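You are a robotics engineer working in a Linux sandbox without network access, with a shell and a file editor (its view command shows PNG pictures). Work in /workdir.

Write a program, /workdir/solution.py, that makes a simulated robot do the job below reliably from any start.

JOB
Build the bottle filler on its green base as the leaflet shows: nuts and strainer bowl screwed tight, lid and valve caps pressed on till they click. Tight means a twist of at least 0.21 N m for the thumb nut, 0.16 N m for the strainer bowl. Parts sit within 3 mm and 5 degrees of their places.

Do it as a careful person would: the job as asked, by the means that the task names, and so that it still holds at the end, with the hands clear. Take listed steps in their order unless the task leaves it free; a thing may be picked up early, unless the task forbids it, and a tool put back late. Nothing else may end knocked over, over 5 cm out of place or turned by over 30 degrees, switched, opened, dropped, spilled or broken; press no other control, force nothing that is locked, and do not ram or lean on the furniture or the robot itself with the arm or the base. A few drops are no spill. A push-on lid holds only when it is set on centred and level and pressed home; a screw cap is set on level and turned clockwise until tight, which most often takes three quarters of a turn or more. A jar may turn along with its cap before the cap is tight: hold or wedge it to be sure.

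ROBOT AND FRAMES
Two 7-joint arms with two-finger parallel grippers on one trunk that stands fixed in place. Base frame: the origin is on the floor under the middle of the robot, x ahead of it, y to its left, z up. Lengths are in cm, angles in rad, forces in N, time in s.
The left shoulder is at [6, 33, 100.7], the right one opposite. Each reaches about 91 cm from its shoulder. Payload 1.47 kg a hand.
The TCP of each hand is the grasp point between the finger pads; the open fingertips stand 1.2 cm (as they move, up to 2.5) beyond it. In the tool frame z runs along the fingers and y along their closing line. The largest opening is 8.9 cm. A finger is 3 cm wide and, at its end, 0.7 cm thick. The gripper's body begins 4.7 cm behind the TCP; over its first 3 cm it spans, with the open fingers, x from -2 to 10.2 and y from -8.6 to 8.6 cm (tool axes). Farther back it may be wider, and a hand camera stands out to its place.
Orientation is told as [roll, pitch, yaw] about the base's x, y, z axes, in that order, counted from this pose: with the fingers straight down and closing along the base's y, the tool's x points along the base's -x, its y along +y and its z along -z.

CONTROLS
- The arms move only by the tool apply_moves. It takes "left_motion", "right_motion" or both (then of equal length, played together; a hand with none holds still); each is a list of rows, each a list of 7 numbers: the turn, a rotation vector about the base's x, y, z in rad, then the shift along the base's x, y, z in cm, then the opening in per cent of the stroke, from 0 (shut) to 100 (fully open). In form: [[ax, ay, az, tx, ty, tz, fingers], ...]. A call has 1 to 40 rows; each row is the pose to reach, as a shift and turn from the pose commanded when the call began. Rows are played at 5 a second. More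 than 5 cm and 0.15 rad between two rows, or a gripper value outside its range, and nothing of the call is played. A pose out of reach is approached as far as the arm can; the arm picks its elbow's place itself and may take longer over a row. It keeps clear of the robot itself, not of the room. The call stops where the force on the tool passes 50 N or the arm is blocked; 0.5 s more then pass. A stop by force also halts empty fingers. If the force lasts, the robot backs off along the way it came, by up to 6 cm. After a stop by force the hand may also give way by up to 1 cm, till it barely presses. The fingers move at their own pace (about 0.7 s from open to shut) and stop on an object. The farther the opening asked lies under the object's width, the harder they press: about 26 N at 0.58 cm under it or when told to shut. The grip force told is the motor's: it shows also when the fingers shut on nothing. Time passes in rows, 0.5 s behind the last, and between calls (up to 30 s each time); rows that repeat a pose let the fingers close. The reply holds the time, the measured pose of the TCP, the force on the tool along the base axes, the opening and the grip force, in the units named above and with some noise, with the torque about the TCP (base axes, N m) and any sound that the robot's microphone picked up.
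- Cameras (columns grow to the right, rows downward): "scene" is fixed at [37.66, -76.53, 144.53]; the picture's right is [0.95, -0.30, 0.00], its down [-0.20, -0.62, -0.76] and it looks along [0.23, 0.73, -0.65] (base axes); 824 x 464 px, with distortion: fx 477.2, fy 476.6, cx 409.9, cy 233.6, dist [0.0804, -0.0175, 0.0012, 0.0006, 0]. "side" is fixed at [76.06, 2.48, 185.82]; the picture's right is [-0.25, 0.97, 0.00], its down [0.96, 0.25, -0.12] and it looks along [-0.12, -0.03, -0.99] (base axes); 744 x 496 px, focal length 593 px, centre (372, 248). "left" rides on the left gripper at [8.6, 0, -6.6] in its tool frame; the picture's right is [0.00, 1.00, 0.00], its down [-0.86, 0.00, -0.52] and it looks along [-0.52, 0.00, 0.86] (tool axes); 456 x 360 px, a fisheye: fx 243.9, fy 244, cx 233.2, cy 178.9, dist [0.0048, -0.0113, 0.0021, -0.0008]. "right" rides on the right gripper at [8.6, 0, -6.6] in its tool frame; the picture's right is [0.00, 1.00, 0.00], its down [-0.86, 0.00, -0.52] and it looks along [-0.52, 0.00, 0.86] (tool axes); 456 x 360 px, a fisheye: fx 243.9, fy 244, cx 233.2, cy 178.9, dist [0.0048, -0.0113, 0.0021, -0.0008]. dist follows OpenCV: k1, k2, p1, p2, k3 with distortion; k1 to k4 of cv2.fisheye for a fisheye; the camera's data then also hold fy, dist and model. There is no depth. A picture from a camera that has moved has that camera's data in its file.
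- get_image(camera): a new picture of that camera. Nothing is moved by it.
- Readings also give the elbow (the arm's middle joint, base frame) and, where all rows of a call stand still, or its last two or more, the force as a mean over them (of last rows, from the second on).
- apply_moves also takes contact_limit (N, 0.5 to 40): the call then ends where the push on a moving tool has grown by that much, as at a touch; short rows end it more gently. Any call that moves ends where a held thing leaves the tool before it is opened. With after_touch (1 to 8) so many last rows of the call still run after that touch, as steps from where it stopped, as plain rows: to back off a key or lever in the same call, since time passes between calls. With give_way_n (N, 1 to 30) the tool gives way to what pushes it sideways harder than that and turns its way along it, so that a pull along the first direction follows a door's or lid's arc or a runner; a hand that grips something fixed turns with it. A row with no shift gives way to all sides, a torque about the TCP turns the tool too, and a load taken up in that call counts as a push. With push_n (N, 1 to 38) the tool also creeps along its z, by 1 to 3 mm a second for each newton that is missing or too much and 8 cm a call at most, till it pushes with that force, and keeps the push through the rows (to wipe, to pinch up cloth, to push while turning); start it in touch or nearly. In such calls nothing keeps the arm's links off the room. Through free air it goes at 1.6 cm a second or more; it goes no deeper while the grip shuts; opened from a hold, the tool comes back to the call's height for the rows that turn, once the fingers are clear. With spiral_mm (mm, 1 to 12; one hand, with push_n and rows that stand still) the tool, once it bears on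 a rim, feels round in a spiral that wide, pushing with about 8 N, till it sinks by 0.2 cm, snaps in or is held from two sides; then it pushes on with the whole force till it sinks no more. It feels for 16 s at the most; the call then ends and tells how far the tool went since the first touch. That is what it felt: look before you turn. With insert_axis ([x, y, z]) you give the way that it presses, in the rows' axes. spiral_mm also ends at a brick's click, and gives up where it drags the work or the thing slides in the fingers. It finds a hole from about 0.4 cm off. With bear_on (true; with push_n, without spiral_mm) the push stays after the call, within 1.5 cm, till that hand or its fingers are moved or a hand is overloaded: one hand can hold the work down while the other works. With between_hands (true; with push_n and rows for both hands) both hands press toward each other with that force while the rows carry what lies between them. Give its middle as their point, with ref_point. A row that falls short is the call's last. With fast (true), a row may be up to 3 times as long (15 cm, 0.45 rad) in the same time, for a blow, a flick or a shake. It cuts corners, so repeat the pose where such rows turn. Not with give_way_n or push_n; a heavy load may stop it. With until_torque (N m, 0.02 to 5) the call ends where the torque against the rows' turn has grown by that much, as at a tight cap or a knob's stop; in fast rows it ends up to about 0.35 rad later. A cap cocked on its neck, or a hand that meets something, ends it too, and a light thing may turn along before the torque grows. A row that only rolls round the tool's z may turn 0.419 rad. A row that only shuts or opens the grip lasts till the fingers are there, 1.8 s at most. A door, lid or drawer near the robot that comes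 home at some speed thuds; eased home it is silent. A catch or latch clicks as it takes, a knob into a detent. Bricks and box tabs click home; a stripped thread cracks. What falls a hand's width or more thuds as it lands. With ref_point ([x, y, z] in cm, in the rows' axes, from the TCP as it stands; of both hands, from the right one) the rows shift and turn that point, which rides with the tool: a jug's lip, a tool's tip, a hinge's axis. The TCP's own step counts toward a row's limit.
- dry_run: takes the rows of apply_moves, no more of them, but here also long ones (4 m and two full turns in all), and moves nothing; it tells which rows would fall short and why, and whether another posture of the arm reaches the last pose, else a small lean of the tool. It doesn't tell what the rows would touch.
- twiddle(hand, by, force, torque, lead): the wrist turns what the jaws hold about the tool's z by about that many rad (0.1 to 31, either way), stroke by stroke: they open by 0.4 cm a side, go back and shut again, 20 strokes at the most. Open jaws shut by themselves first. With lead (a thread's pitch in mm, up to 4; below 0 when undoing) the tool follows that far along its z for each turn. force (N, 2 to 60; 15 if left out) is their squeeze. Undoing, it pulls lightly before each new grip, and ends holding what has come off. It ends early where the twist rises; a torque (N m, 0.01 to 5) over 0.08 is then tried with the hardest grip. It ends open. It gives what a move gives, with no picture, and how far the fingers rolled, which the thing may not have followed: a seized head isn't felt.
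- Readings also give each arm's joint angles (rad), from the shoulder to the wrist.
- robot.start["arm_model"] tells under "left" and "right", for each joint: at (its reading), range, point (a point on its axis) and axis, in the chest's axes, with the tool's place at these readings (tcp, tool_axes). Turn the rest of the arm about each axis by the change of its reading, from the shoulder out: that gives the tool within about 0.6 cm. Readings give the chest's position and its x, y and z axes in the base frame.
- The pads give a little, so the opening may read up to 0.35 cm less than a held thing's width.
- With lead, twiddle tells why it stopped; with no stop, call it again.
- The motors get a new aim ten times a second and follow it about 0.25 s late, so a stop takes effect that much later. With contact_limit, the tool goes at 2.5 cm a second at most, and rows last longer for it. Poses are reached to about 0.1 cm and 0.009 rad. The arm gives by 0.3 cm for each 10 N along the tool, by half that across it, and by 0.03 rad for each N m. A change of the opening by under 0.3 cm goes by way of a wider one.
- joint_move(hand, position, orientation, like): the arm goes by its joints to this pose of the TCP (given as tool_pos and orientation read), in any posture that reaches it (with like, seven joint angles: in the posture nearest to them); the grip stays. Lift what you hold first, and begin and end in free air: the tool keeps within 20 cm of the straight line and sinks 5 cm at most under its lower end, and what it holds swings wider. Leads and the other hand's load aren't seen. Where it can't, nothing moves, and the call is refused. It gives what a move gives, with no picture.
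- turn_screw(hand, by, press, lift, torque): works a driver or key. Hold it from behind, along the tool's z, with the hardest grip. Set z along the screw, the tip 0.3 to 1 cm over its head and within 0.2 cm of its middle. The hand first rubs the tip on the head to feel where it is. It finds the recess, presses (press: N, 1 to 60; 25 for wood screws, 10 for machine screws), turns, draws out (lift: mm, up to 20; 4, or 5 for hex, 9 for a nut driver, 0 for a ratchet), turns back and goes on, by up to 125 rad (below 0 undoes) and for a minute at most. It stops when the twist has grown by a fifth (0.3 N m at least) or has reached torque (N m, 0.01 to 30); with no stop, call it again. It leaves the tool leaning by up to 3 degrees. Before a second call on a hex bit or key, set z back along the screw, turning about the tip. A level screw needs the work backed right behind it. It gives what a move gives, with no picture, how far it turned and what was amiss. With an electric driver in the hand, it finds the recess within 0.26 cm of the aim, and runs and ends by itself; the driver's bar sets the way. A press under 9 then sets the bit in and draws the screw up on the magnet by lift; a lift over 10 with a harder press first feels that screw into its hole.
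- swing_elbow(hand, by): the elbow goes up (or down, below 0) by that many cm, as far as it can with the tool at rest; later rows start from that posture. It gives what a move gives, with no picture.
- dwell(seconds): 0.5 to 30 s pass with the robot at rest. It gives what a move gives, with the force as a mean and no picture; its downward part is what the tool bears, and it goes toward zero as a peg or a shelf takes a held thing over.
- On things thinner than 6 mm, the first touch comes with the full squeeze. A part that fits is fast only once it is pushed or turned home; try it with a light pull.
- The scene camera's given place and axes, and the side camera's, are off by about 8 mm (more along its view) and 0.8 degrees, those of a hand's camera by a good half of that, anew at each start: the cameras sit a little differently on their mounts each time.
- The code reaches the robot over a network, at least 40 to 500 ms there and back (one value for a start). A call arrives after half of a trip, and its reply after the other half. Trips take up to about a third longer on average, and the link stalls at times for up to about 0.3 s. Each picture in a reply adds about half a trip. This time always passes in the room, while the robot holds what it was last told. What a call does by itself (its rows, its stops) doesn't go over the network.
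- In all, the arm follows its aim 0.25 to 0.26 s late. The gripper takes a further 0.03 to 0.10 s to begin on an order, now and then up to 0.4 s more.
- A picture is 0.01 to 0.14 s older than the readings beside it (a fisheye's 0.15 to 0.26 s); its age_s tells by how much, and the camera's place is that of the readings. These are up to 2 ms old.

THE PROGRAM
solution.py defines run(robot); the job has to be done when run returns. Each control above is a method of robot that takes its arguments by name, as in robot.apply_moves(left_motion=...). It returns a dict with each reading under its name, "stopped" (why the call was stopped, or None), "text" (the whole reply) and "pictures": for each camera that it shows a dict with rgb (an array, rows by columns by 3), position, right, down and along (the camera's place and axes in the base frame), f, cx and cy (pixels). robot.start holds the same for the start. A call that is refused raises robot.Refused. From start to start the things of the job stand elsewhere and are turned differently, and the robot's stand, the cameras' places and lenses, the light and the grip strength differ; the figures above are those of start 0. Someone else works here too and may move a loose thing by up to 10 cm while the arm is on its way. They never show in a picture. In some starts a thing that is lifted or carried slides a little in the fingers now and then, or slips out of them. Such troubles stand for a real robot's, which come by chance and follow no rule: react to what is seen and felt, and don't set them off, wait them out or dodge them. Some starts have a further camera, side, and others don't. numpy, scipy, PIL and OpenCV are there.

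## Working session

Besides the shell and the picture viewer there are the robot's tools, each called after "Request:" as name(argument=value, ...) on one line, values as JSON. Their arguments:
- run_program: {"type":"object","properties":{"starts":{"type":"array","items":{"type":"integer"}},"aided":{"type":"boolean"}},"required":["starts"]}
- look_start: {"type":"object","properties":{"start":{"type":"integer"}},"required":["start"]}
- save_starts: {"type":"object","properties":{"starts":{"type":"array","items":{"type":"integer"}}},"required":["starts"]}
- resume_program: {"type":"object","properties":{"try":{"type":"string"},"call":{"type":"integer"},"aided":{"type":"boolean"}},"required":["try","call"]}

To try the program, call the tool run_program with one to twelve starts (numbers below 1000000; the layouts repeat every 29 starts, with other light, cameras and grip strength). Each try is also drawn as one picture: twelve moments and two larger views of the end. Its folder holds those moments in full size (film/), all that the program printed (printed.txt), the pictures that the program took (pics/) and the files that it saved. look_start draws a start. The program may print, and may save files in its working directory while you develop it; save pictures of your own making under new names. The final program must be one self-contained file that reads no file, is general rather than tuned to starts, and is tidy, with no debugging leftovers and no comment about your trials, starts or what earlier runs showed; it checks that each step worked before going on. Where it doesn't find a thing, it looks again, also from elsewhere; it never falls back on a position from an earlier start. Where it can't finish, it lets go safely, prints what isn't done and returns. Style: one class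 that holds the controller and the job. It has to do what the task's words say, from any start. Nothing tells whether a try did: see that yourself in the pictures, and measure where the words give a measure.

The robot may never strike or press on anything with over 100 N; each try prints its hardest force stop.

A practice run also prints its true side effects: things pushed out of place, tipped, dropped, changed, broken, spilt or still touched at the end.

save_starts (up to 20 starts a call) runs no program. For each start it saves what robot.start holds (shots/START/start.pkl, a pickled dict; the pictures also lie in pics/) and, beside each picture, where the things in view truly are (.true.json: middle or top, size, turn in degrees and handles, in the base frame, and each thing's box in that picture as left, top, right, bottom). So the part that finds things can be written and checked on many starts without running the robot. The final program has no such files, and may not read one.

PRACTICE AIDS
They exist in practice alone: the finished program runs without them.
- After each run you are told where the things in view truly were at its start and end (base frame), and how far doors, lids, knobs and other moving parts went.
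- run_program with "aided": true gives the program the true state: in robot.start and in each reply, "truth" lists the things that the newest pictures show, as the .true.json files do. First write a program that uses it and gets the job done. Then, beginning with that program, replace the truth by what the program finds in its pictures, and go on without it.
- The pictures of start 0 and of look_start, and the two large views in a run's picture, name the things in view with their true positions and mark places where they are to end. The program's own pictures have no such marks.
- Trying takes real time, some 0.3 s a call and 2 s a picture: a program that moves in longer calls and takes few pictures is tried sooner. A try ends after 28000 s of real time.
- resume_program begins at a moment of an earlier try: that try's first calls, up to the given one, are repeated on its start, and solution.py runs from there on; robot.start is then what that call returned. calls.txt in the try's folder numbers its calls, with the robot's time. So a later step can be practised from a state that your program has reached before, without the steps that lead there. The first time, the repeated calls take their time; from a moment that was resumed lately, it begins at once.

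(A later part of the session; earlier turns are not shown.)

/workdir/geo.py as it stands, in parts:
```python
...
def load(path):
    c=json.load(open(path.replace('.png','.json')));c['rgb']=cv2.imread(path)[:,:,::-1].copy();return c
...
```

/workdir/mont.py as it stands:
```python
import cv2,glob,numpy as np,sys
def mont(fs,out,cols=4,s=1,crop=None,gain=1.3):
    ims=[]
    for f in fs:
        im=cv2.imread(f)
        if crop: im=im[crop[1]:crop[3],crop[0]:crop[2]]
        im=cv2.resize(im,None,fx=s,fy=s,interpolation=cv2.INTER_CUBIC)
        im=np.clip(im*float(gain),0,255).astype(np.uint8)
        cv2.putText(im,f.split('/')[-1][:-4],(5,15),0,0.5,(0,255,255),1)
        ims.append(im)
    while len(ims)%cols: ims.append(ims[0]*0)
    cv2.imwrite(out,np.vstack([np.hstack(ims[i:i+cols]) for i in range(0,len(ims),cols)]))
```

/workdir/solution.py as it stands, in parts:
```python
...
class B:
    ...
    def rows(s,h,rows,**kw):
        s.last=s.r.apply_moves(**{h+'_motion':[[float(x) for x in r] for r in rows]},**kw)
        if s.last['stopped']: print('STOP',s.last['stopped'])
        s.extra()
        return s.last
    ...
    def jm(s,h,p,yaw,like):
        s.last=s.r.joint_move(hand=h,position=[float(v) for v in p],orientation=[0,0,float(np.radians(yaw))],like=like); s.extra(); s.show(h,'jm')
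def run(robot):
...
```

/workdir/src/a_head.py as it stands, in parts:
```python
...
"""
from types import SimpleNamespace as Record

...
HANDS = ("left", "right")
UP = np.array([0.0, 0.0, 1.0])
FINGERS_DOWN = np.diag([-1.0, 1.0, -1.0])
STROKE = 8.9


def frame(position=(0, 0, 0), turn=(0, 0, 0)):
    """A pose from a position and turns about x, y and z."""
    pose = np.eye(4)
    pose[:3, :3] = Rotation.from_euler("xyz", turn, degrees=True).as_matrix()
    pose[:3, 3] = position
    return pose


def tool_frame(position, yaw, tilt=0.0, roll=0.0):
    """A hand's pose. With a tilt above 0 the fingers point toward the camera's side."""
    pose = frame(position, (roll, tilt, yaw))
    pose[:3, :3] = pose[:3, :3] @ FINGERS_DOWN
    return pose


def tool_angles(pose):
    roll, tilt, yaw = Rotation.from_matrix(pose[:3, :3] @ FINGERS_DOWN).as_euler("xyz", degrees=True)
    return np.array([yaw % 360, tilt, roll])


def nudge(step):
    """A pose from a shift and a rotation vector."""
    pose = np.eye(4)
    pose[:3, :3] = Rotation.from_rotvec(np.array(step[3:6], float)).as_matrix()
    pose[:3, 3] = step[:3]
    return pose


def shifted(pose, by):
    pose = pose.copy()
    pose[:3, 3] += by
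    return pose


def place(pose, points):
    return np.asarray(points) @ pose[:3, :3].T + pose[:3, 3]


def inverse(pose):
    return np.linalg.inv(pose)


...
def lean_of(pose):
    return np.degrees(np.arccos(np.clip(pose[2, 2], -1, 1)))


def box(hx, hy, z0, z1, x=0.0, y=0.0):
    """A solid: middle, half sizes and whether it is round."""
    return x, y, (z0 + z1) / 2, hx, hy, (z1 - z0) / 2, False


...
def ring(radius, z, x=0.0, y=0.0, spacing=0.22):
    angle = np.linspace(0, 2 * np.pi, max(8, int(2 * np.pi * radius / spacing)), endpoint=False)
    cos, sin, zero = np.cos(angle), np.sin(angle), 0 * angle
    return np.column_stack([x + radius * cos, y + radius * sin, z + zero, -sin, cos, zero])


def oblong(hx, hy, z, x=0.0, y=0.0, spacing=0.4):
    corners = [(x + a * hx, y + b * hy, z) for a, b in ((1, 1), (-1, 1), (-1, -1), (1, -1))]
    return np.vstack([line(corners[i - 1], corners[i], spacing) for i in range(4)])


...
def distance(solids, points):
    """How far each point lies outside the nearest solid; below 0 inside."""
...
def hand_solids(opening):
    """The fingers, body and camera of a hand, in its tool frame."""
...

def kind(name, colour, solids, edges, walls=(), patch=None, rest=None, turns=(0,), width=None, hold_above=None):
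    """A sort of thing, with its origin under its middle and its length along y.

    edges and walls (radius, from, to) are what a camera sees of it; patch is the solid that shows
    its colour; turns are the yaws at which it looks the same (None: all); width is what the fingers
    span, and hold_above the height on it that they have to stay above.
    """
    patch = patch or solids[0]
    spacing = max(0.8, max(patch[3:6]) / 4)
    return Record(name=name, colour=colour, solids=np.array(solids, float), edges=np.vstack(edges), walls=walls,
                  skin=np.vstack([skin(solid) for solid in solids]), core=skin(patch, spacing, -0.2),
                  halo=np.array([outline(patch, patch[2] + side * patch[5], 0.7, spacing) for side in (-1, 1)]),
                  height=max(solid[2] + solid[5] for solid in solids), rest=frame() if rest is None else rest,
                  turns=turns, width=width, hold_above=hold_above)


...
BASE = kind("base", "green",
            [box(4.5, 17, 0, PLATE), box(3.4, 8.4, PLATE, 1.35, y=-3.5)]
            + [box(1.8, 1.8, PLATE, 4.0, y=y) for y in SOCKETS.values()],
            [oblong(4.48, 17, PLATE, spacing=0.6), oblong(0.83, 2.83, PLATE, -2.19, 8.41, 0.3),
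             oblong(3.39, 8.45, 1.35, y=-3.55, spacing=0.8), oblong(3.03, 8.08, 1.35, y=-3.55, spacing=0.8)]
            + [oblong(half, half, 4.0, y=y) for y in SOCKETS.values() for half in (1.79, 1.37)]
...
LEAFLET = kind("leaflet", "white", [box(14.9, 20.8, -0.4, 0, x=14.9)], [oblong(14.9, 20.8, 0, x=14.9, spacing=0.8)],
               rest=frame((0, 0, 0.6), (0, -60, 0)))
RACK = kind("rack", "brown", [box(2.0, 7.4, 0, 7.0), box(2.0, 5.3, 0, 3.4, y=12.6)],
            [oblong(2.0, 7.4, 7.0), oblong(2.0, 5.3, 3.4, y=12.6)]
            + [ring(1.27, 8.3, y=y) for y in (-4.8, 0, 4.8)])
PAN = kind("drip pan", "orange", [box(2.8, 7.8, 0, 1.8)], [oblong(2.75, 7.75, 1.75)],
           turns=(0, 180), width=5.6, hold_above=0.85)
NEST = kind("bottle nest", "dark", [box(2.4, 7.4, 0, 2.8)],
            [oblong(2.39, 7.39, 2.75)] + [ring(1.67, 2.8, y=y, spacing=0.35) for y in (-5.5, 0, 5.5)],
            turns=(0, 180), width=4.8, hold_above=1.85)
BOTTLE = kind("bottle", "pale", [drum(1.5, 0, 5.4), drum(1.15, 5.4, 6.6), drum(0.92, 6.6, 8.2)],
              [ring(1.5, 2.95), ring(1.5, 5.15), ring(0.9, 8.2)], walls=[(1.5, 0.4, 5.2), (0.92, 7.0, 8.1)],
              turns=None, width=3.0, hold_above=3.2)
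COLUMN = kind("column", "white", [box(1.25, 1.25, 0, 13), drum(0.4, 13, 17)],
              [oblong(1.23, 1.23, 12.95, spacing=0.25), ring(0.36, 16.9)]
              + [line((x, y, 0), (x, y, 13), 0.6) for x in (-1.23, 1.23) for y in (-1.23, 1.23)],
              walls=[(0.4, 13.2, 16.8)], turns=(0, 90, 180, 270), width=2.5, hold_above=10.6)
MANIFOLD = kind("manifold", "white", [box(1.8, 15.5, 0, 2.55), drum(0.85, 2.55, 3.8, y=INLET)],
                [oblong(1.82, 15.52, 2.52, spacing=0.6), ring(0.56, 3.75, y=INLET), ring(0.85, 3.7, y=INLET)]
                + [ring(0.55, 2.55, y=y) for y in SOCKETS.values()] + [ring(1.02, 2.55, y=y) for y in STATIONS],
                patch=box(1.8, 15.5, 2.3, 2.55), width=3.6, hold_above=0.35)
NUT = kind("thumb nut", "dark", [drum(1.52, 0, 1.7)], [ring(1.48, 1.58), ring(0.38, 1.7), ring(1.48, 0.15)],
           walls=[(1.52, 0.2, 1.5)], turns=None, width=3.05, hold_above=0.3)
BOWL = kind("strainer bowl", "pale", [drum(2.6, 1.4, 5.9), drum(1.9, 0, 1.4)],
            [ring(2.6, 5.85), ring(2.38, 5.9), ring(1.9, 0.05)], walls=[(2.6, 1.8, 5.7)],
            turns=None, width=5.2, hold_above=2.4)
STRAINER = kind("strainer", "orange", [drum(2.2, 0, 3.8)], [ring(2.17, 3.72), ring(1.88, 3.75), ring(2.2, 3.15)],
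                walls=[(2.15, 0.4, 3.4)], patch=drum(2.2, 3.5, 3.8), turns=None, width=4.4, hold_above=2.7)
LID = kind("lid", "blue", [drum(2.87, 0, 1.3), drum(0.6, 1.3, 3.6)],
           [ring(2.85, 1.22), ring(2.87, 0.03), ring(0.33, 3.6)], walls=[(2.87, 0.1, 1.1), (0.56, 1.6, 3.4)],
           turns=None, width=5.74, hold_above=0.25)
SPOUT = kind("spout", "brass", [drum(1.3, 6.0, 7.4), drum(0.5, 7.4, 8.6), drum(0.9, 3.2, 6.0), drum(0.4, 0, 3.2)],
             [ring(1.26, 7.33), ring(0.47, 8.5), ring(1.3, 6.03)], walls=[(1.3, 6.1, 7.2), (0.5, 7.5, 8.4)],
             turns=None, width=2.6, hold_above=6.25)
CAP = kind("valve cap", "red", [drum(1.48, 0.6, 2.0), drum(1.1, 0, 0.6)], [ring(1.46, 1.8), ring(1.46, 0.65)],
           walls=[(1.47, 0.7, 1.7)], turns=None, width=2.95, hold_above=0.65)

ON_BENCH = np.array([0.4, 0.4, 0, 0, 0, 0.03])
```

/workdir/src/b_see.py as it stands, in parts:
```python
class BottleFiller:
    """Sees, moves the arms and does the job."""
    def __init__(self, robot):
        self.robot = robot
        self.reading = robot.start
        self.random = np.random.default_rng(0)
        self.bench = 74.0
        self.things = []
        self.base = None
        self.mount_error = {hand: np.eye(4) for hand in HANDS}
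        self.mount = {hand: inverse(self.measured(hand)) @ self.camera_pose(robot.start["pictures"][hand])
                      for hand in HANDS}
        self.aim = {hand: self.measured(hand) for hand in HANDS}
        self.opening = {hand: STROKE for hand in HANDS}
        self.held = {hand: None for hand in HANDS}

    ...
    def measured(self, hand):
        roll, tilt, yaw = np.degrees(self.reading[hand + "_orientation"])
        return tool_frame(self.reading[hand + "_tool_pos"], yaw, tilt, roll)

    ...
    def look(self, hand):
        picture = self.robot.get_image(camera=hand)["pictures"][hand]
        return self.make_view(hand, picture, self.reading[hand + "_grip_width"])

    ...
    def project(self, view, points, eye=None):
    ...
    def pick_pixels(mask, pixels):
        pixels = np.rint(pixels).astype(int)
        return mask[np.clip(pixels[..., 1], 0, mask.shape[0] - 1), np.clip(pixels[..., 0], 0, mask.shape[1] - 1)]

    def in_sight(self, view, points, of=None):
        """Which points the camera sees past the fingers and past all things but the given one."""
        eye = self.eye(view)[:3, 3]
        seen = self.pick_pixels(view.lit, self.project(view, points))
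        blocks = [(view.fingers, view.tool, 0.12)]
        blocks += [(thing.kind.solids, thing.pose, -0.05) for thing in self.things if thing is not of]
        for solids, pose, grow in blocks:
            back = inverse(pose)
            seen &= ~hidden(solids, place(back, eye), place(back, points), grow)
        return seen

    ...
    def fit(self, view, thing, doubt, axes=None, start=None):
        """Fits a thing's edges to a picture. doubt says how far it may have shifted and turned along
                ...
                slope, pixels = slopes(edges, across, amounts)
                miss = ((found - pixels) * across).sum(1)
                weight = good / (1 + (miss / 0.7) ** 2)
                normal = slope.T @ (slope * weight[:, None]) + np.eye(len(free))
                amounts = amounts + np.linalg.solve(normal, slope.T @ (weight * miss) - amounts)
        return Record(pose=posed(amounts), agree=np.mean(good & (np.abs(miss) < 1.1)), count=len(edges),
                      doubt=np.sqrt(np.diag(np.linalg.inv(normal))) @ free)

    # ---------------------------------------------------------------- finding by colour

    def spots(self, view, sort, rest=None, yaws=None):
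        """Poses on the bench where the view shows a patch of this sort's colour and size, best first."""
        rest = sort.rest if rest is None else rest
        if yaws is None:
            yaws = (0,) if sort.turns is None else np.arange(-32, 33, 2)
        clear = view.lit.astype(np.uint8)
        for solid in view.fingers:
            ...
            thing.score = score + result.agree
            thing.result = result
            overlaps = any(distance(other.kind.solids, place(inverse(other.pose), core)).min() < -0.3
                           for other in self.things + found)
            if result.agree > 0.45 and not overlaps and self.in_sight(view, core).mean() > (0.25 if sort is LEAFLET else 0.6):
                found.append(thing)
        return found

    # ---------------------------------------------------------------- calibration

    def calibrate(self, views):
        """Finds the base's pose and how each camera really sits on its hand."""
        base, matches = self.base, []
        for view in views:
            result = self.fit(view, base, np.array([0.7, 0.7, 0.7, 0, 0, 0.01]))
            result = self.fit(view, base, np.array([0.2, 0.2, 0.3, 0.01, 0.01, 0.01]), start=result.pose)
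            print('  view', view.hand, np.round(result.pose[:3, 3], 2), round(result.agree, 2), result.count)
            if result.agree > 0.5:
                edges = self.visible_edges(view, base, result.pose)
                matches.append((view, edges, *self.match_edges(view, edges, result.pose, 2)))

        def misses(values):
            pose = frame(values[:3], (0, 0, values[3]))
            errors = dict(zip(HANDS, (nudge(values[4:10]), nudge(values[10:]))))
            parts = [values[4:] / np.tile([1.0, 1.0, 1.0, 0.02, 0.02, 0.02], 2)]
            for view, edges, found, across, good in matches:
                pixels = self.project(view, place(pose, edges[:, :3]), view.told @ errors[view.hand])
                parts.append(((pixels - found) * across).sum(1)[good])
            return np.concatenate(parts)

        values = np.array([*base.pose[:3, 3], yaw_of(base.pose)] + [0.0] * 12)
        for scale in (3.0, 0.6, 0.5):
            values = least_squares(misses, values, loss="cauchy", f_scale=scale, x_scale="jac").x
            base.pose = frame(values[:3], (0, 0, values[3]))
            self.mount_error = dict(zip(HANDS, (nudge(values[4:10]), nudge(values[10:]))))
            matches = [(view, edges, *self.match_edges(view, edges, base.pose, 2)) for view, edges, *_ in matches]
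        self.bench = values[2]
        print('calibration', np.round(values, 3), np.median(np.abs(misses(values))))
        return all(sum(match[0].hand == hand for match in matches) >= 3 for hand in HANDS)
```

View /workdir/v/a.png

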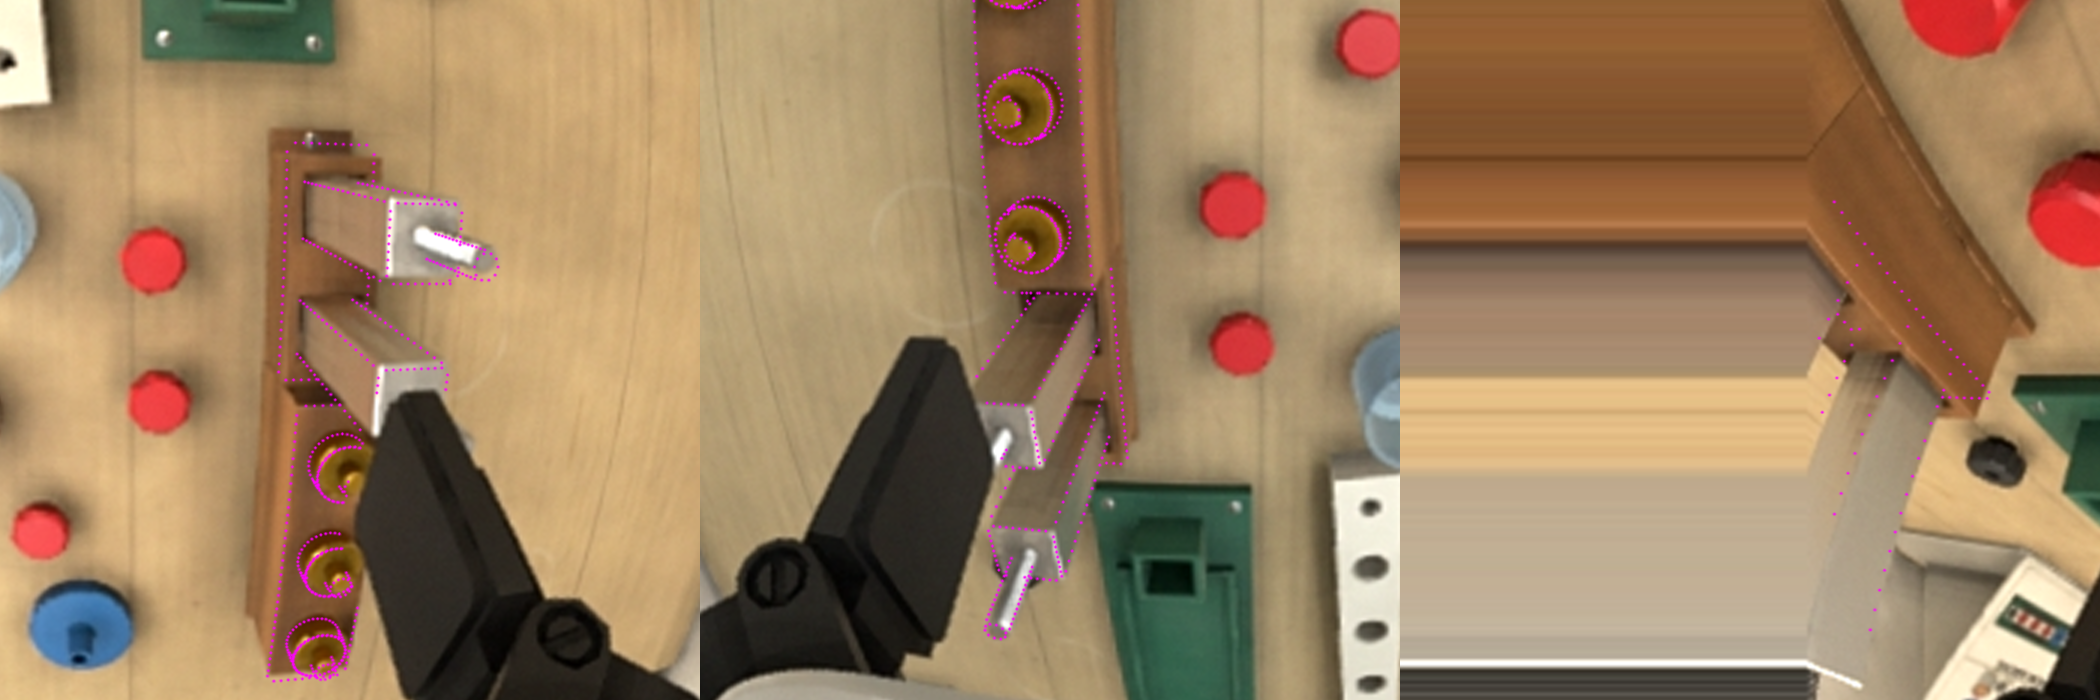

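```bash
cd /workdir; python3 - <<'E'
import re
a=open('src/a_head.py').read()
a=a.replace('''RACK = kind("rack", "brown", [box(2.0, 7.4, 0, 7.0), box(2.0, 5.3, 0, 3.4, y=12.6)],
            [oblong(2.0, 7.4, 7.0), oblong(2.0, 5.3, 3.4, y=12.6)]
            + [ring(1.27, 8.3, y=y) for y in (-4.8, 0, 4.8)])''','''RACK = kind("rack", "brown", [box(2.0, 7.4, 0, 7.0), box(2.0, 4.9, 0, 3.8, y=12.3)],
            [oblong(2.0, 7.4, 7.0), oblong(2.0, 4.9, 3.8, y=12.3)]
            + [ring(1.27, 8.3, y=y) for y in (-4.8, 0, 4.8)])''')
a=a.replace('''ON_BENCH = np.array([0.4, 0.4, 0, 0, 0, 0.03])''','''LOOSE = [(PAN, 1), (NEST, 1), (MANIFOLD, 1), (BOWL, 1), (LID, 1), (STRAINER, 1), (BOTTLE, 3), (NUT, 2), (CAP, 3)]
RACK_SLOTS = [(COLUMN, (0, y, 0.6)) for y in (9.8, 15.0)] + [(SPOUT, (0, y, 1.0)) for y in (-4.8, 0, 4.8)]
''')
a=a.replace('''STROKE = 8.9
''','''STROKE = 8.9
SHOULDERS = {"left": (6.0, 33.0, 0.0), "right": (6.0, -33.0, 0.0)}
''')
a=a.replace('''def kind(name''','''@lru_cache(maxsize=None)
def hand_shape(opening):
    solids = hand_solids(opening)
    return np.array(solids, float), np.vstack([skin(solid, 0.6 if solid[4] < 0.5 else 2.0) for solid in solids])


def between(start, end, pace, turn=0.13):
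    """Evenly spaced tool poses up to end. The yaw never passes 0, where the wrist has its stop."""
    angles = tool_angles(start), tool_angles(end)
    shift = end[:3, 3] - start[:3, 3]
    count = int(max(np.linalg.norm(shift) / pace, np.radians(np.abs(angles[1] - angles[0]).sum()) / turn)) + 1
    return [tool_frame(start[:3, 3] + share * shift, *(angles[0] + share * (angles[1] - angles[0])))
            for share in np.arange(1, count + 1) / count]


def step_to(start, end):
    """The rotation vector and the shift, along the base's axes, from one pose to another."""
    return np.r_[Rotation.from_matrix(end[:3, :3] @ start[:3, :3].T).as_rotvec(), end[:3, 3] - start[:3, 3]]


def stepped(pose, step):
    return shifted(frame(pose[:3, 3]) @ nudge([0, 0, 0, *step[:3]]) @ frame(-pose[:3, 3]) @ pose, step[3:])


def kind(name''')
a=a.replace("from types import","from functools import lru_cache\nfrom types import")
open('src/a_head.py','w').write(a)

b=open('src/b_see.py').read()
i=b.index("    # ---------------------------------------------------------------- finding by colour")
k=b.index("    # ---------------------------------------------------------------- calibration")
new='''    def fit_standing(self, view, thing):
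        """Fits a thing that keeps its height and its lean, and says whether it is really there."""
        size = max(0.4, thing.kind.solids[0, 4] / 20)
        doubt = np.array([size, size, 0, 0, 0, 0.03 * (thing.kind.turns is not None or lean_of(thing.pose) > 45)])
        result = self.fit(view, thing, doubt, start=self.fit(view, thing, doubt).pose)
        core = place(result.pose, thing.kind.core)
        shown = self.in_sight(view, core, thing)
        result.shown = shown.mean()
        result.colour = self.pick_pixels(view.colours[thing.kind.colour], self.project(view, core))[shown].sum()
        result.colour /= max(1, shown.sum())
        return result

    # ---------------------------------------------------------------- finding by colour

    def open_pixels(self, view, sort):
        """The pixels that show neither the fingers nor a known thing that could be taken for this sort."""
        covers = [(view.fingers, view.tool)]
        covers += [(thing.kind.solids, thing.pose) for thing in self.things
                   if not thing.missed and (thing.kind.colour == sort.colour or thing.kind is LEAFLET)]
        mask = view.lit.astype(np.uint8)
        for solids, pose in covers:
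            for solid in solids:
                pixels = self.project(view, place(pose, skin(solid, 2.0, 0.15)))
                cv2.fillConvexPoly(mask, cv2.convexHull(np.rint(pixels).astype(np.int32)), 0)
        return mask > 0

    def spots(self, view, sort, rest, yaws):
        """Poses on the bench where the view shows a patch of this sort's colour and size, with their scores."""
        clear = self.open_pixels(view, sort)
        colour = view.colours[sort.colour] & clear
        step = max(0.3, sort.solids[0, 4] / 25)
        near, far, right, left = self.region
        near += 24 * (sort is LEAFLET)
        grid = np.mgrid[near:far:step, right:left:step, self.bench:self.bench + 0.5].reshape(3, -1).T
        core, halo = place(rest, sort.core), place(rest, sort.halo)
        scores = np.zeros((len(yaws), len(grid)))
        for row, yaw in zip(scores, yaws):
            turn, likely = frame(turn=(0, 0, yaw)), np.arange(len(grid))
            for probes in (core[-1:] + 0.3 * (core[::len(core) // 3] - core[-1]), core[::len(core) // 9]):
                pixels = self.project(view, grid[likely, None] + place(turn, probes))
                likely = likely[self.pick_pixels(colour, pixels).mean(1) > 0.24]
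            inside = self.project(view, grid[likely, None] + place(turn, core))
            around = self.pick_pixels(colour, self.project(view, grid[likely, None, None] + place(turn, halo)))
            shown = np.maximum(self.pick_pixels(clear, inside).sum(1), (0.4 if sort is LEAFLET else 0.8) * len(core))
            row[likely] = self.pick_pixels(colour, inside).sum(1) / shown - around.all(1).mean(1)
        turns, scores = np.array(yaws)[scores.argmax(0)], scores.max(0)
        found = []
        while scores.max() > 0.55 and len(found) < 5:
            best = scores.argmax()
            close = np.linalg.norm(grid - grid[best], axis=1) < 1.6 * sort.solids[0, 3]
            middle = grid[close & (scores > scores[best] - 0.02)].mean(0)
            found.append((scores[best], frame(middle, (0, 0, turns[best])) @ rest))
            scores[close] = 0
        return found

    def find(self, views, sort, count):
        """Adds things of this sort from the views until count of them are known. Says whether they are."""
        def known():
            return sum(thing.kind is sort and not thing.missed for thing in self.things)

        yaws = (0,) if sort.turns is None else np.arange(-33, 34, 3)
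        candidates = []
        for view in views if known() < count else ():
            for score, pose in self.spots(view, sort, sort.rest, yaws):
                for turn in (0, 180) if sort is MANIFOLD else (0,):
                    thing = Record(kind=sort, pose=pose @ frame(turn=(0, 0, turn)), missed=False, built=False)
                    result = self.fit_standing(view, thing)
                    thing.pose, thing.score = result.pose, score + result.agree
                    self.note("candidate", thing, score, result)
                    if result.agree > 0.5 and thing.score > 1.2 and result.shown > (0.3 if sort is LEAFLET else 0.6):
                        candidates.append(thing)
        for thing in sorted(candidates, key=lambda thing: -thing.score):
            core = place(thing.pose, sort.core)
            if known() < count and all(distance(other.kind.solids, place(inverse(other.pose), core)).min() > -0.3
                                       for other in self.things if not other.missed):
                self.adopt(thing)
        return known() >= count

    def adopt(self, found):
        """A find takes the place of the nearest thing of its sort that was missed, or is a new thing."""
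        missed = [thing for thing in self.things if thing.kind is found.kind and thing.missed]
        if missed:
            thing = min(missed, key=lambda thing: np.linalg.norm(thing.pose[:3, 3] - found.pose[:3, 3]))
            thing.pose, thing.missed = found.pose, False
        else:
            self.things.append(found)

'''
b=b[:i].rstrip('\n')+'\n\n'+new+b[k:]
b=b.replace("for thing in self.things if thing is not of]","for thing in self.things\n                   if thing is not of and not thing.missed]")
b=b.replace('''        self.bench = 74.0
''','''        self.bench = 74.0
        self.region = (48, 98, -58, 56)
''')
b=b.replace('''        self.opening = {hand''','''        self.samples = {hand: 1 for hand in HANDS}
        self.shoulder = {hand: np.add(robot.start["chest position"], SHOULDERS[hand]) for hand in HANDS}
        self.opening = {hand''')
b=b.replace("            print('  view', view.hand, np.round(result.pose[:3, 3], 2), round(result.agree, 2), result.count)\n","            self.note('view', view.hand, result)\n")
b=b.replace("        print('calibration', np.round(values, 3), np.median(np.abs(misses(values))))\n","        self.note('calibration', values, np.median(np.abs(misses(values))))\n")
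open('src/b_see.py','w').write(b)
E
cat > src/c_move.py <<'E'

    # ---------------------------------------------------------------- reach and clearance

    def spare_reach(self, hand, pose):
        """How much farther from the shoulder the arm could hold this pose."""
        wrist = pose[:3, 3] - 24.7 * pose[:3, 2] - self.shoulder[hand]
        along = wrist @ pose[:3, 2]
        return 64.9 - np.hypot(along, np.sqrt(wrist @ wrist - along ** 2) - 7.6)

    def within_reach(self, hand, pose, spare):
        inward = (self.shoulder[hand] - pose[:3, 3]) * (1, 1, 0)
        inward /= np.linalg.norm(inward)
        for _ in range(4):
            pose = shifted(pose, inward * max(0.0, spare - self.spare_reach(hand, pose)))
        return pose

    def gaps(self, pose, solids, points, skip=None):
        """The distances from a body at this pose to the bench and to each thing near it."""
        points, back = place(pose, points), inverse(pose)
        gaps = [points[:, 2].min() - self.bench]
        for thing in self.things:
            if thing is not skip:
                local = place(inverse(thing.pose), points)
                local = local[(np.abs(local - thing.kind.middle) < thing.kind.half + 4).all(1)]
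                if len(local):
                    gaps.append(min(distance(thing.kind.solids, local).min(),
                                    distance(solids, place(back @ thing.pose, thing.kind.skin)).min()))
        return np.array(gaps)

    def clearance(self, hand, pose):
        """How near the hand, and what it holds, would come to anything at this pose."""
        held = self.held[hand]
        if held is None:
            return self.gaps(pose, *hand_shape(self.opening[hand])).min()
        sort = held.thing.kind
        return min(self.gaps(pose, *hand_shape(sort.width), held.thing).min(),
                   self.gaps(pose @ held.grip, sort.solids, sort.skin, held.thing).min())

    # ---------------------------------------------------------------- moving

    def call(self, control, **arguments):
        self.reading = getattr(self.robot, control)(**arguments)
        for hand, held in self.held.items():
            if held:
                held.thing.pose = self.measured(hand) @ held.grip
        return self.reading

    def lost_aim(self, hand):
        self.aim[hand], self.samples[hand] = self.measured(hand), 1

    def play(self, hand, poses, **options):
        """Plays the poses as rows. Says whether they were played to their end."""
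        for first in range(0, len(poses), 22):
            part = poses[first:first + 22]
            rows = [[*step_to(self.aim[hand], pose).tolist(), 100 * self.opening[hand] / STROKE] for pose in part]
            reply = self.call("apply_moves", **{hand + "_motion": rows}, **options)
            if reply["stopped"] or "out of reach" in reply["text"]:
                self.lost_aim(hand)
                return False
            self.aim[hand] = part[-1]
        return True

    def settle(self, hand, pose):
        """Comes to rest at a pose nearby, and learns from the reading what pose is really commanded."""
        if not self.play(hand, between(self.aim[hand], pose, 1.0) + [pose] * 2):
            return False
        self.samples[hand] = min(self.samples[hand] + 1, 5)
        self.aim[hand] = stepped(pose, step_to(pose, self.measured(hand)) / self.samples[hand])
        return True

    def grip(self, hand, opening):
        self.opening[hand] = float(np.clip(opening, 0, STROKE))
        self.play(hand, [self.aim[hand]] * 2)

    def route(self, hand, goal):
        """The corners and poses of a short way to the goal that is clear and within reach, or None."""
        start = self.aim[hand]
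        pace = 3.0 if self.held[hand] else 4.4
        spare = min(2.0, self.spare_reach(hand, start), self.spare_reach(hand, goal))
        ends = [(pose[:3, 3], self.clearance(hand, pose)) for pose in (start, goal)]
        ways = [[]]
        for level in np.arange(min(start[2, 3], goal[2, 3]), self.bench + 44, 3.5):
            over = [shifted(pose, UP * max(0.0, level - pose[2, 3])) for pose in (start, goal)]
            ways += [over[:1], over[1:], over]
            for back in (7, 15, 25):
                near = [shifted(pose, (-back, 0, 0)) for pose in over]
                ways += [[over[0], near[0], over[1]], [over[0], near[1], over[1]], [over[0], *near, over[1]]]
        ways = [[start] + [self.within_reach(hand, pose, spare) for pose in way] + [goal] for way in ways]
        ways = [way for way in ways if min(pose[0, 3] for pose in way[1:]) > 38]
        ways.sort(key=lambda way: sum(np.linalg.norm(b[:3, 3] - a[:3, 3]) for a, b in zip(way, way[1:])))

        def is_clear(pose, margin):
            needed = min([margin] + [gap - 0.25 + 0.25 * np.linalg.norm(pose[:3, 3] - at) for at, gap in ends])
            return self.clearance(hand, pose) > needed

        for margin in (2.5, 1.2):
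            for way in ways:
                legs = [[self.within_reach(hand, pose, spare) for pose in between(a, b, 1.5, 0.07)]
                        for a, b in zip(way, way[1:])]
                poses = sum(legs, [])
                if all(is_clear(poses[index], margin) for index in self.random.permutation(len(poses))):
                    path = [start]
                    for a, b in zip(way, way[1:]):
                        for pose in between(a, b, pace):
                            path += between(path[-1], self.within_reach(hand, pose, spare), 4.8, 0.148)
                        path.append(path[-1])
                    return path[1:]
        return None

    def travel(self, hand, goal):
        path = self.route(hand, goal)
        return path is not None and self.play(hand, path) and self.settle(hand, goal)

    def park(self, hand):
        goal = tool_frame(self.shoulder[hand] * (1, 1.2, 0) + (40, 0, self.bench + 27), 180)
        return np.linalg.norm(goal[:3, 3] - self.aim[hand][:3, 3]) < 1 or self.travel(hand, goal)

    def take_over(self, hand):
        """Clears the bench for one hand."""
        return self.park(HANDS[1 - HANDS.index(hand)])

    # ---------------------------------------------------------------- looking about

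    def look_at(self, hand, target, yaw=180, away=34.0):
        """A picture of a point from the clear and reachable place that is nearest to the given yaw, or None."""
        options = [(turn, tilt) for turn in range(90, 271, 30) for tilt in (25, 35, 15, 45)]
        for turn, tilt in sorted(options, key=lambda option: abs(option[0] - yaw) + 2 * abs(option[1] - 26)):
            pose = tool_frame((0, 0, 0), turn, tilt)
            eye = pose @ self.mount[hand]
            pose = shifted(pose, target - place(eye, (0, -0.08 * away, away)))
            if self.spare_reach(hand, pose) > 2 and self.clearance(hand, pose) > 2.5 and self.travel(hand, pose):
                return self.look(hand)
        return None
E
cat > src/d_job.py <<'E'

    def sweep(self, yaw):
        """Pictures that cover the bench."""
        views = []
        for hand, side in (("left", 1), ("right", -1)):
            self.take_over(hand)
            self.opening[hand] = STROKE
            for x, y in ((62, 34), (77, 28), (78, 4), (60, 2)) if hand == "left" else ((62, -40), (66, -22), (78, -6)):
                views.append(self.look_at(hand, np.array([x, y, self.bench]), 180 + side * (yaw - 180)))
        return [view for view in views if view]

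    def survey(self):
        for hand in HANDS:
            position = self.shoulder[hand] * (1, 1.2, 0) + (40, 0, self.bench + 27)
            self.call("joint_move", hand=hand, position=position.tolist(), orientation=[0, 0, np.pi],
                      like=[0, 0, 0, 1.7, 0, 1.7, 0])
            self.lost_aim(hand)
        views = self.sweep(180)
        if not self.find(views, BASE, 1):
            return False
        self.base = self.things[0]
        self.find(views, RACK, 1)
        rack = self.things[1]
        self.things += [Record(kind=sort, pose=rack.pose @ frame(at), missed=False, built=False) for sort, at in RACK_SLOTS]
        close = []
        for hand, side in (("right", -1), ("left", 1)):
            self.take_over(hand)
            for x, y, z, yaw, tilt in ((0, 11, 16, -90, 30), (0, 7, 13, -10, 25), (-4.5, 7, 14, 60, 0), (-6.5, 5, 16, 120, -20)):
                if self.travel(hand, tool_frame(place(self.base.pose, (x, side * y, z)), 180 + side * yaw, tilt)):
                    close.append(self.look(hand))
        self.calibrate(close)
        self.views = views, close
        self.sweep(120)

    def work(self):
        self.survey()


def run(robot):
    BottleFiller(robot).work()
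E
python3 - <<'E'
a=open('/workdir/src/a_head.py').read()
a=a.replace('''    return Record(name=name, colour=colour, solids=np.array(solids, float), edges=np.vstack(edges), walls=walls,
                  skin=np.vstack([skin(solid) for solid in solids]), core=skin(patch, spacing, -0.2),
''','''    points = np.vstack([skin(solid, 1.5 * spacing) for solid in solids])
    return Record(name=name, colour=colour, solids=np.array(solids, float), edges=np.vstack(edges), walls=walls,
                  skin=points, middle=(points.max(0) + points.min(0)) / 2, half=np.ptp(points, axis=0) / 2,
                  core=skin(patch, spacing, -0.2),
''')
open('/workdir/src/a_head.py','w').write(a)
E
cat > src/z_dev.py <<'E'


# ---- development only
import pickle, base64, time as _time
np.set_printoptions(suppress=True, precision=2, linewidth=220)
QUIET = {"candidate", "view"}
def _show(x):
    if isinstance(x, Record):
        if hasattr(x, "kind"): return "%s %s" % (x.kind.name, _show(x.pose))
        return "[%s agree %.2f n %d%s]" % (_show(x.pose), x.agree, x.count, " col %.2f shown %.2f" % (x.colour, x.shown) if hasattr(x, "colour") else "")
    if isinstance(x, np.ndarray) and x.shape == (4, 4):
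        if x[2, 2] < -0.3: return "%s ytr %s" % (x[:3, 3], np.round(tool_angles(x), 1))
        return "%s rpy %s" % (x[:3, 3], np.round(Rotation.from_matrix(x[:3, :3]).as_euler("xyz", degrees=True), 1))
    if isinstance(x, float): return "%.2f" % x
    return str(x)
def _note(self, *a):
    if a[0] not in QUIET: print("#%d" % getattr(self.robot, "n", 0), *[_show(x) for x in a])
BottleFiller.note = _note
KINDS = {k.name: k for k in (BASE, LEAFLET, RACK, PAN, NEST, BOTTLE, COLUMN, MANIFOLD, NUT, BOWL, STRAINER, LID, SPOUT, CAP)}
class Spy:
    def __init__(s, r, n=0): s.r = r; s.n = n; s.start = r.start; s.Refused = r.Refused
    def __getattr__(s, name):
        f = getattr(s.r, name)
        def g(**k):
            s.n += 1
            out = f(**k)
            if name != "get_image":
                extra = [l for l in out["text"].split("\n") if not l.startswith(("left", "right", "chest", "time_s"))]
                if extra: print("#%d   > %s" % (s.n, " | ".join(extra)))
            return out
        return g
class _P(pickle.Pickler):
    def persistent_id(s, o):
        if isinstance(o, Record) and hasattr(o, "hold_above"): return o.name
class _U(pickle.Unpickler):
    def persistent_load(s, n): return KINDS[n]
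def _checkpoint(self, tag=""):
    d = {k: v for k, v in self.__dict__.items() if k not in ("robot", "reading", "views")}
    if hasattr(self.robot, "n"):
        with open("state_%04d.pkl" % self.robot.n, "wb") as f: _P(f).dump(d)
BottleFiller.checkpoint = _checkpoint
def restore(robot, blob):
    import io
    j = BottleFiller.__new__(BottleFiller)
    j.__dict__.update(_U(io.BytesIO(blob)).load()); j.robot = robot; j.reading = robot.start
    return j
RESUME = None
def run(robot):
    if RESUME:
        j = restore(Spy(robot, RESUME[0]), base64.b64decode(RESUME[1]))
        exec(RESUME[2])
    else:
        j = BottleFiller(Spy(robot)); j.work()
    print("cpu", _time.process_time(), "sim", j.reading["time_s"], "calls", j.robot.n)
E
cat > build.py <<'E'
"""build.py [run call [code-or-file]]  -> solution.py with the development aids"""
import sys,glob,base64,os
s=''.join(open(f).read() for f in sorted(glob.glob('/workdir/src/[a-z]_*.py')))
if len(sys.argv)>2:
    f=glob.glob('/workdir/runs/%03d_*/**/state_%04d.pkl'%(int(sys.argv[1]),int(sys.argv[2])),recursive=True)[0]
    code=sys.argv[3] if len(sys.argv)>3 else 'j.build()'
    if os.path.exists(code): code=open(code).read()
    s=s.replace('RESUME = None','RESUME = %r'%((int(sys.argv[2]),base64.b64encode(open(f,'rb').read()).decode(),code),))
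open('/workdir/solution.py','w').write(s)
compile(s,'solution.py','exec')
E
sed -i 's/\[a-y\]_/[a-z]_/' dev.py; python3 build.py; cat runs/007_start4/calls.txt | head -12 | cut -c1-150
```

```text
1 5.5 s joint_move
2 8.8 s joint_move
3 10.8 s apply_moves
4 11.1 s get_image
5 13.3 s apply_moves
6 13.5 s get_image
7 15.8 s apply_moves
8 16.0 s get_image
9 19.7 s apply_moves
10 19.9 s get_image
11 22.0 s apply_moves
12 22.3 s get_image
```

Request:
run_program(starts=[1])

```text
start 1: the program ran to its end; ended at 136 s after 75 calls; force stops 0; side effects: none; picture: runs/008_start1/film.png
truly, at the start (base frame, cm): drip pan middle [57.6, 27.5, 74.9], turned -96.0 degrees; bottle nest middle [67.8, 27.6, 75.4], turned -91.0 degrees; sample bottle middle [75.7, 40.2, 78.1], turned -110.0 degrees; sample bottle middle [75.0, 32.0, 78.1], turned -121.0 degrees; sample bottle middle [78.4, 24.5, 78.1], turned -97.0 degrees; filler column middle [73.0, -22.5, 83.1], turned -90.0 degrees; filler column middle [73.0, -27.7, 83.1], turned -90.0 degrees; manifold middle [55.8, 2.3, 75.9], turned -85.0 degrees; filling spout middle [73.0, -32.7, 79.3], turned -90.0 degrees; filling spout middle [73.0, -37.5, 79.3], turned -90.0 degrees; filling spout middle [73.0, -42.3, 79.3], turned -90.0 degrees; strainer middle [57.1, -30.2, 75.9], turned -82.0 degrees; thumb nut middle [79.9, 10.6, 74.8], turned -108.0 degrees; thumb nut middle [79.1, -0.4, 74.8], turned -112.0 degrees; valve cap middle [66.1, -24.8, 75.0], turned -103.0 degrees; valve cap middle [64.9, -32.0, 75.0], turned -84.0 degrees
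truly, at the end (base frame, cm): drip pan middle [57.6, 27.5, 74.9], turned -96.0 degrees; bottle nest middle [67.8, 27.6, 75.4], turned -91.0 degrees; sample bottle middle [75.7, 40.2, 78.1], turned -110.0 degrees; sample bottle middle [75.0, 32.0, 78.1], turned -121.0 degrees; sample bottle middle [78.4, 24.5, 78.1], turned -97.0 degrees; filler column middle [73.0, -22.5, 83.1], turned -90.0 degrees; filler column middle [73.0, -27.7, 83.1], turned -90.0 degrees; manifold middle [55.8, 2.3, 75.9], turned -85.0 degrees; filling spout middle [73.0, -32.7, 79.3], turned -90.0 degrees; filling spout middle [73.0, -37.5, 79.3], turned -90.0 degrees; filling spout middle [73.0, -42.3, 79.3], turned -90.0 degrees; strainer middle [57.1, -30.2, 75.9], turned -82.0 degrees; thumb nut middle [79.9, 10.6, 74.8], turned -108.0 degrees; thumb nut middle [79.1, -0.4, 74.8], turned -112.0 degrees; valve cap middle [66.1, -24.8, 75.0], turned -103.0 degrees; valve cap middle [64.9, -32.0, 75.0], turned -84.0 degrees
#51 calibration [69.47  0.98 74.09 -0.51 -0.49 -0.35 -0.66 -0.    0.01  0.01 -0.04 -0.11  0.66 -0.01 -0.01  0.01] 0.35
cpu 23.530371737 sim 136.1 calls 75
```

```bash
cd /workdir; ls runs/008_start1/pics | grep png | tr '\n' ' '; python3 -c "
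from mont import mont
import glob
mont(sorted(glob.glob('runs/008_start1/pics/0*[lr]*t.png'))[2:],'v/a.png',6,0.66,None,1.3)"
```

```text
000_left.png 000_right.png 000_scene.png 000_side.png 006_left.png 010_left.png 013_left.png 017_left.png 023_right.png 027_right.png 030_right.png 034_right.png 038_right.png 041_right.png 045_right.png 052_left.png 056_left.png 060_left.png 063_left.png 068_left.png 072_left.png 075_left.png 079_left.png 085_right.png 088_right.png 092_right.png 
```

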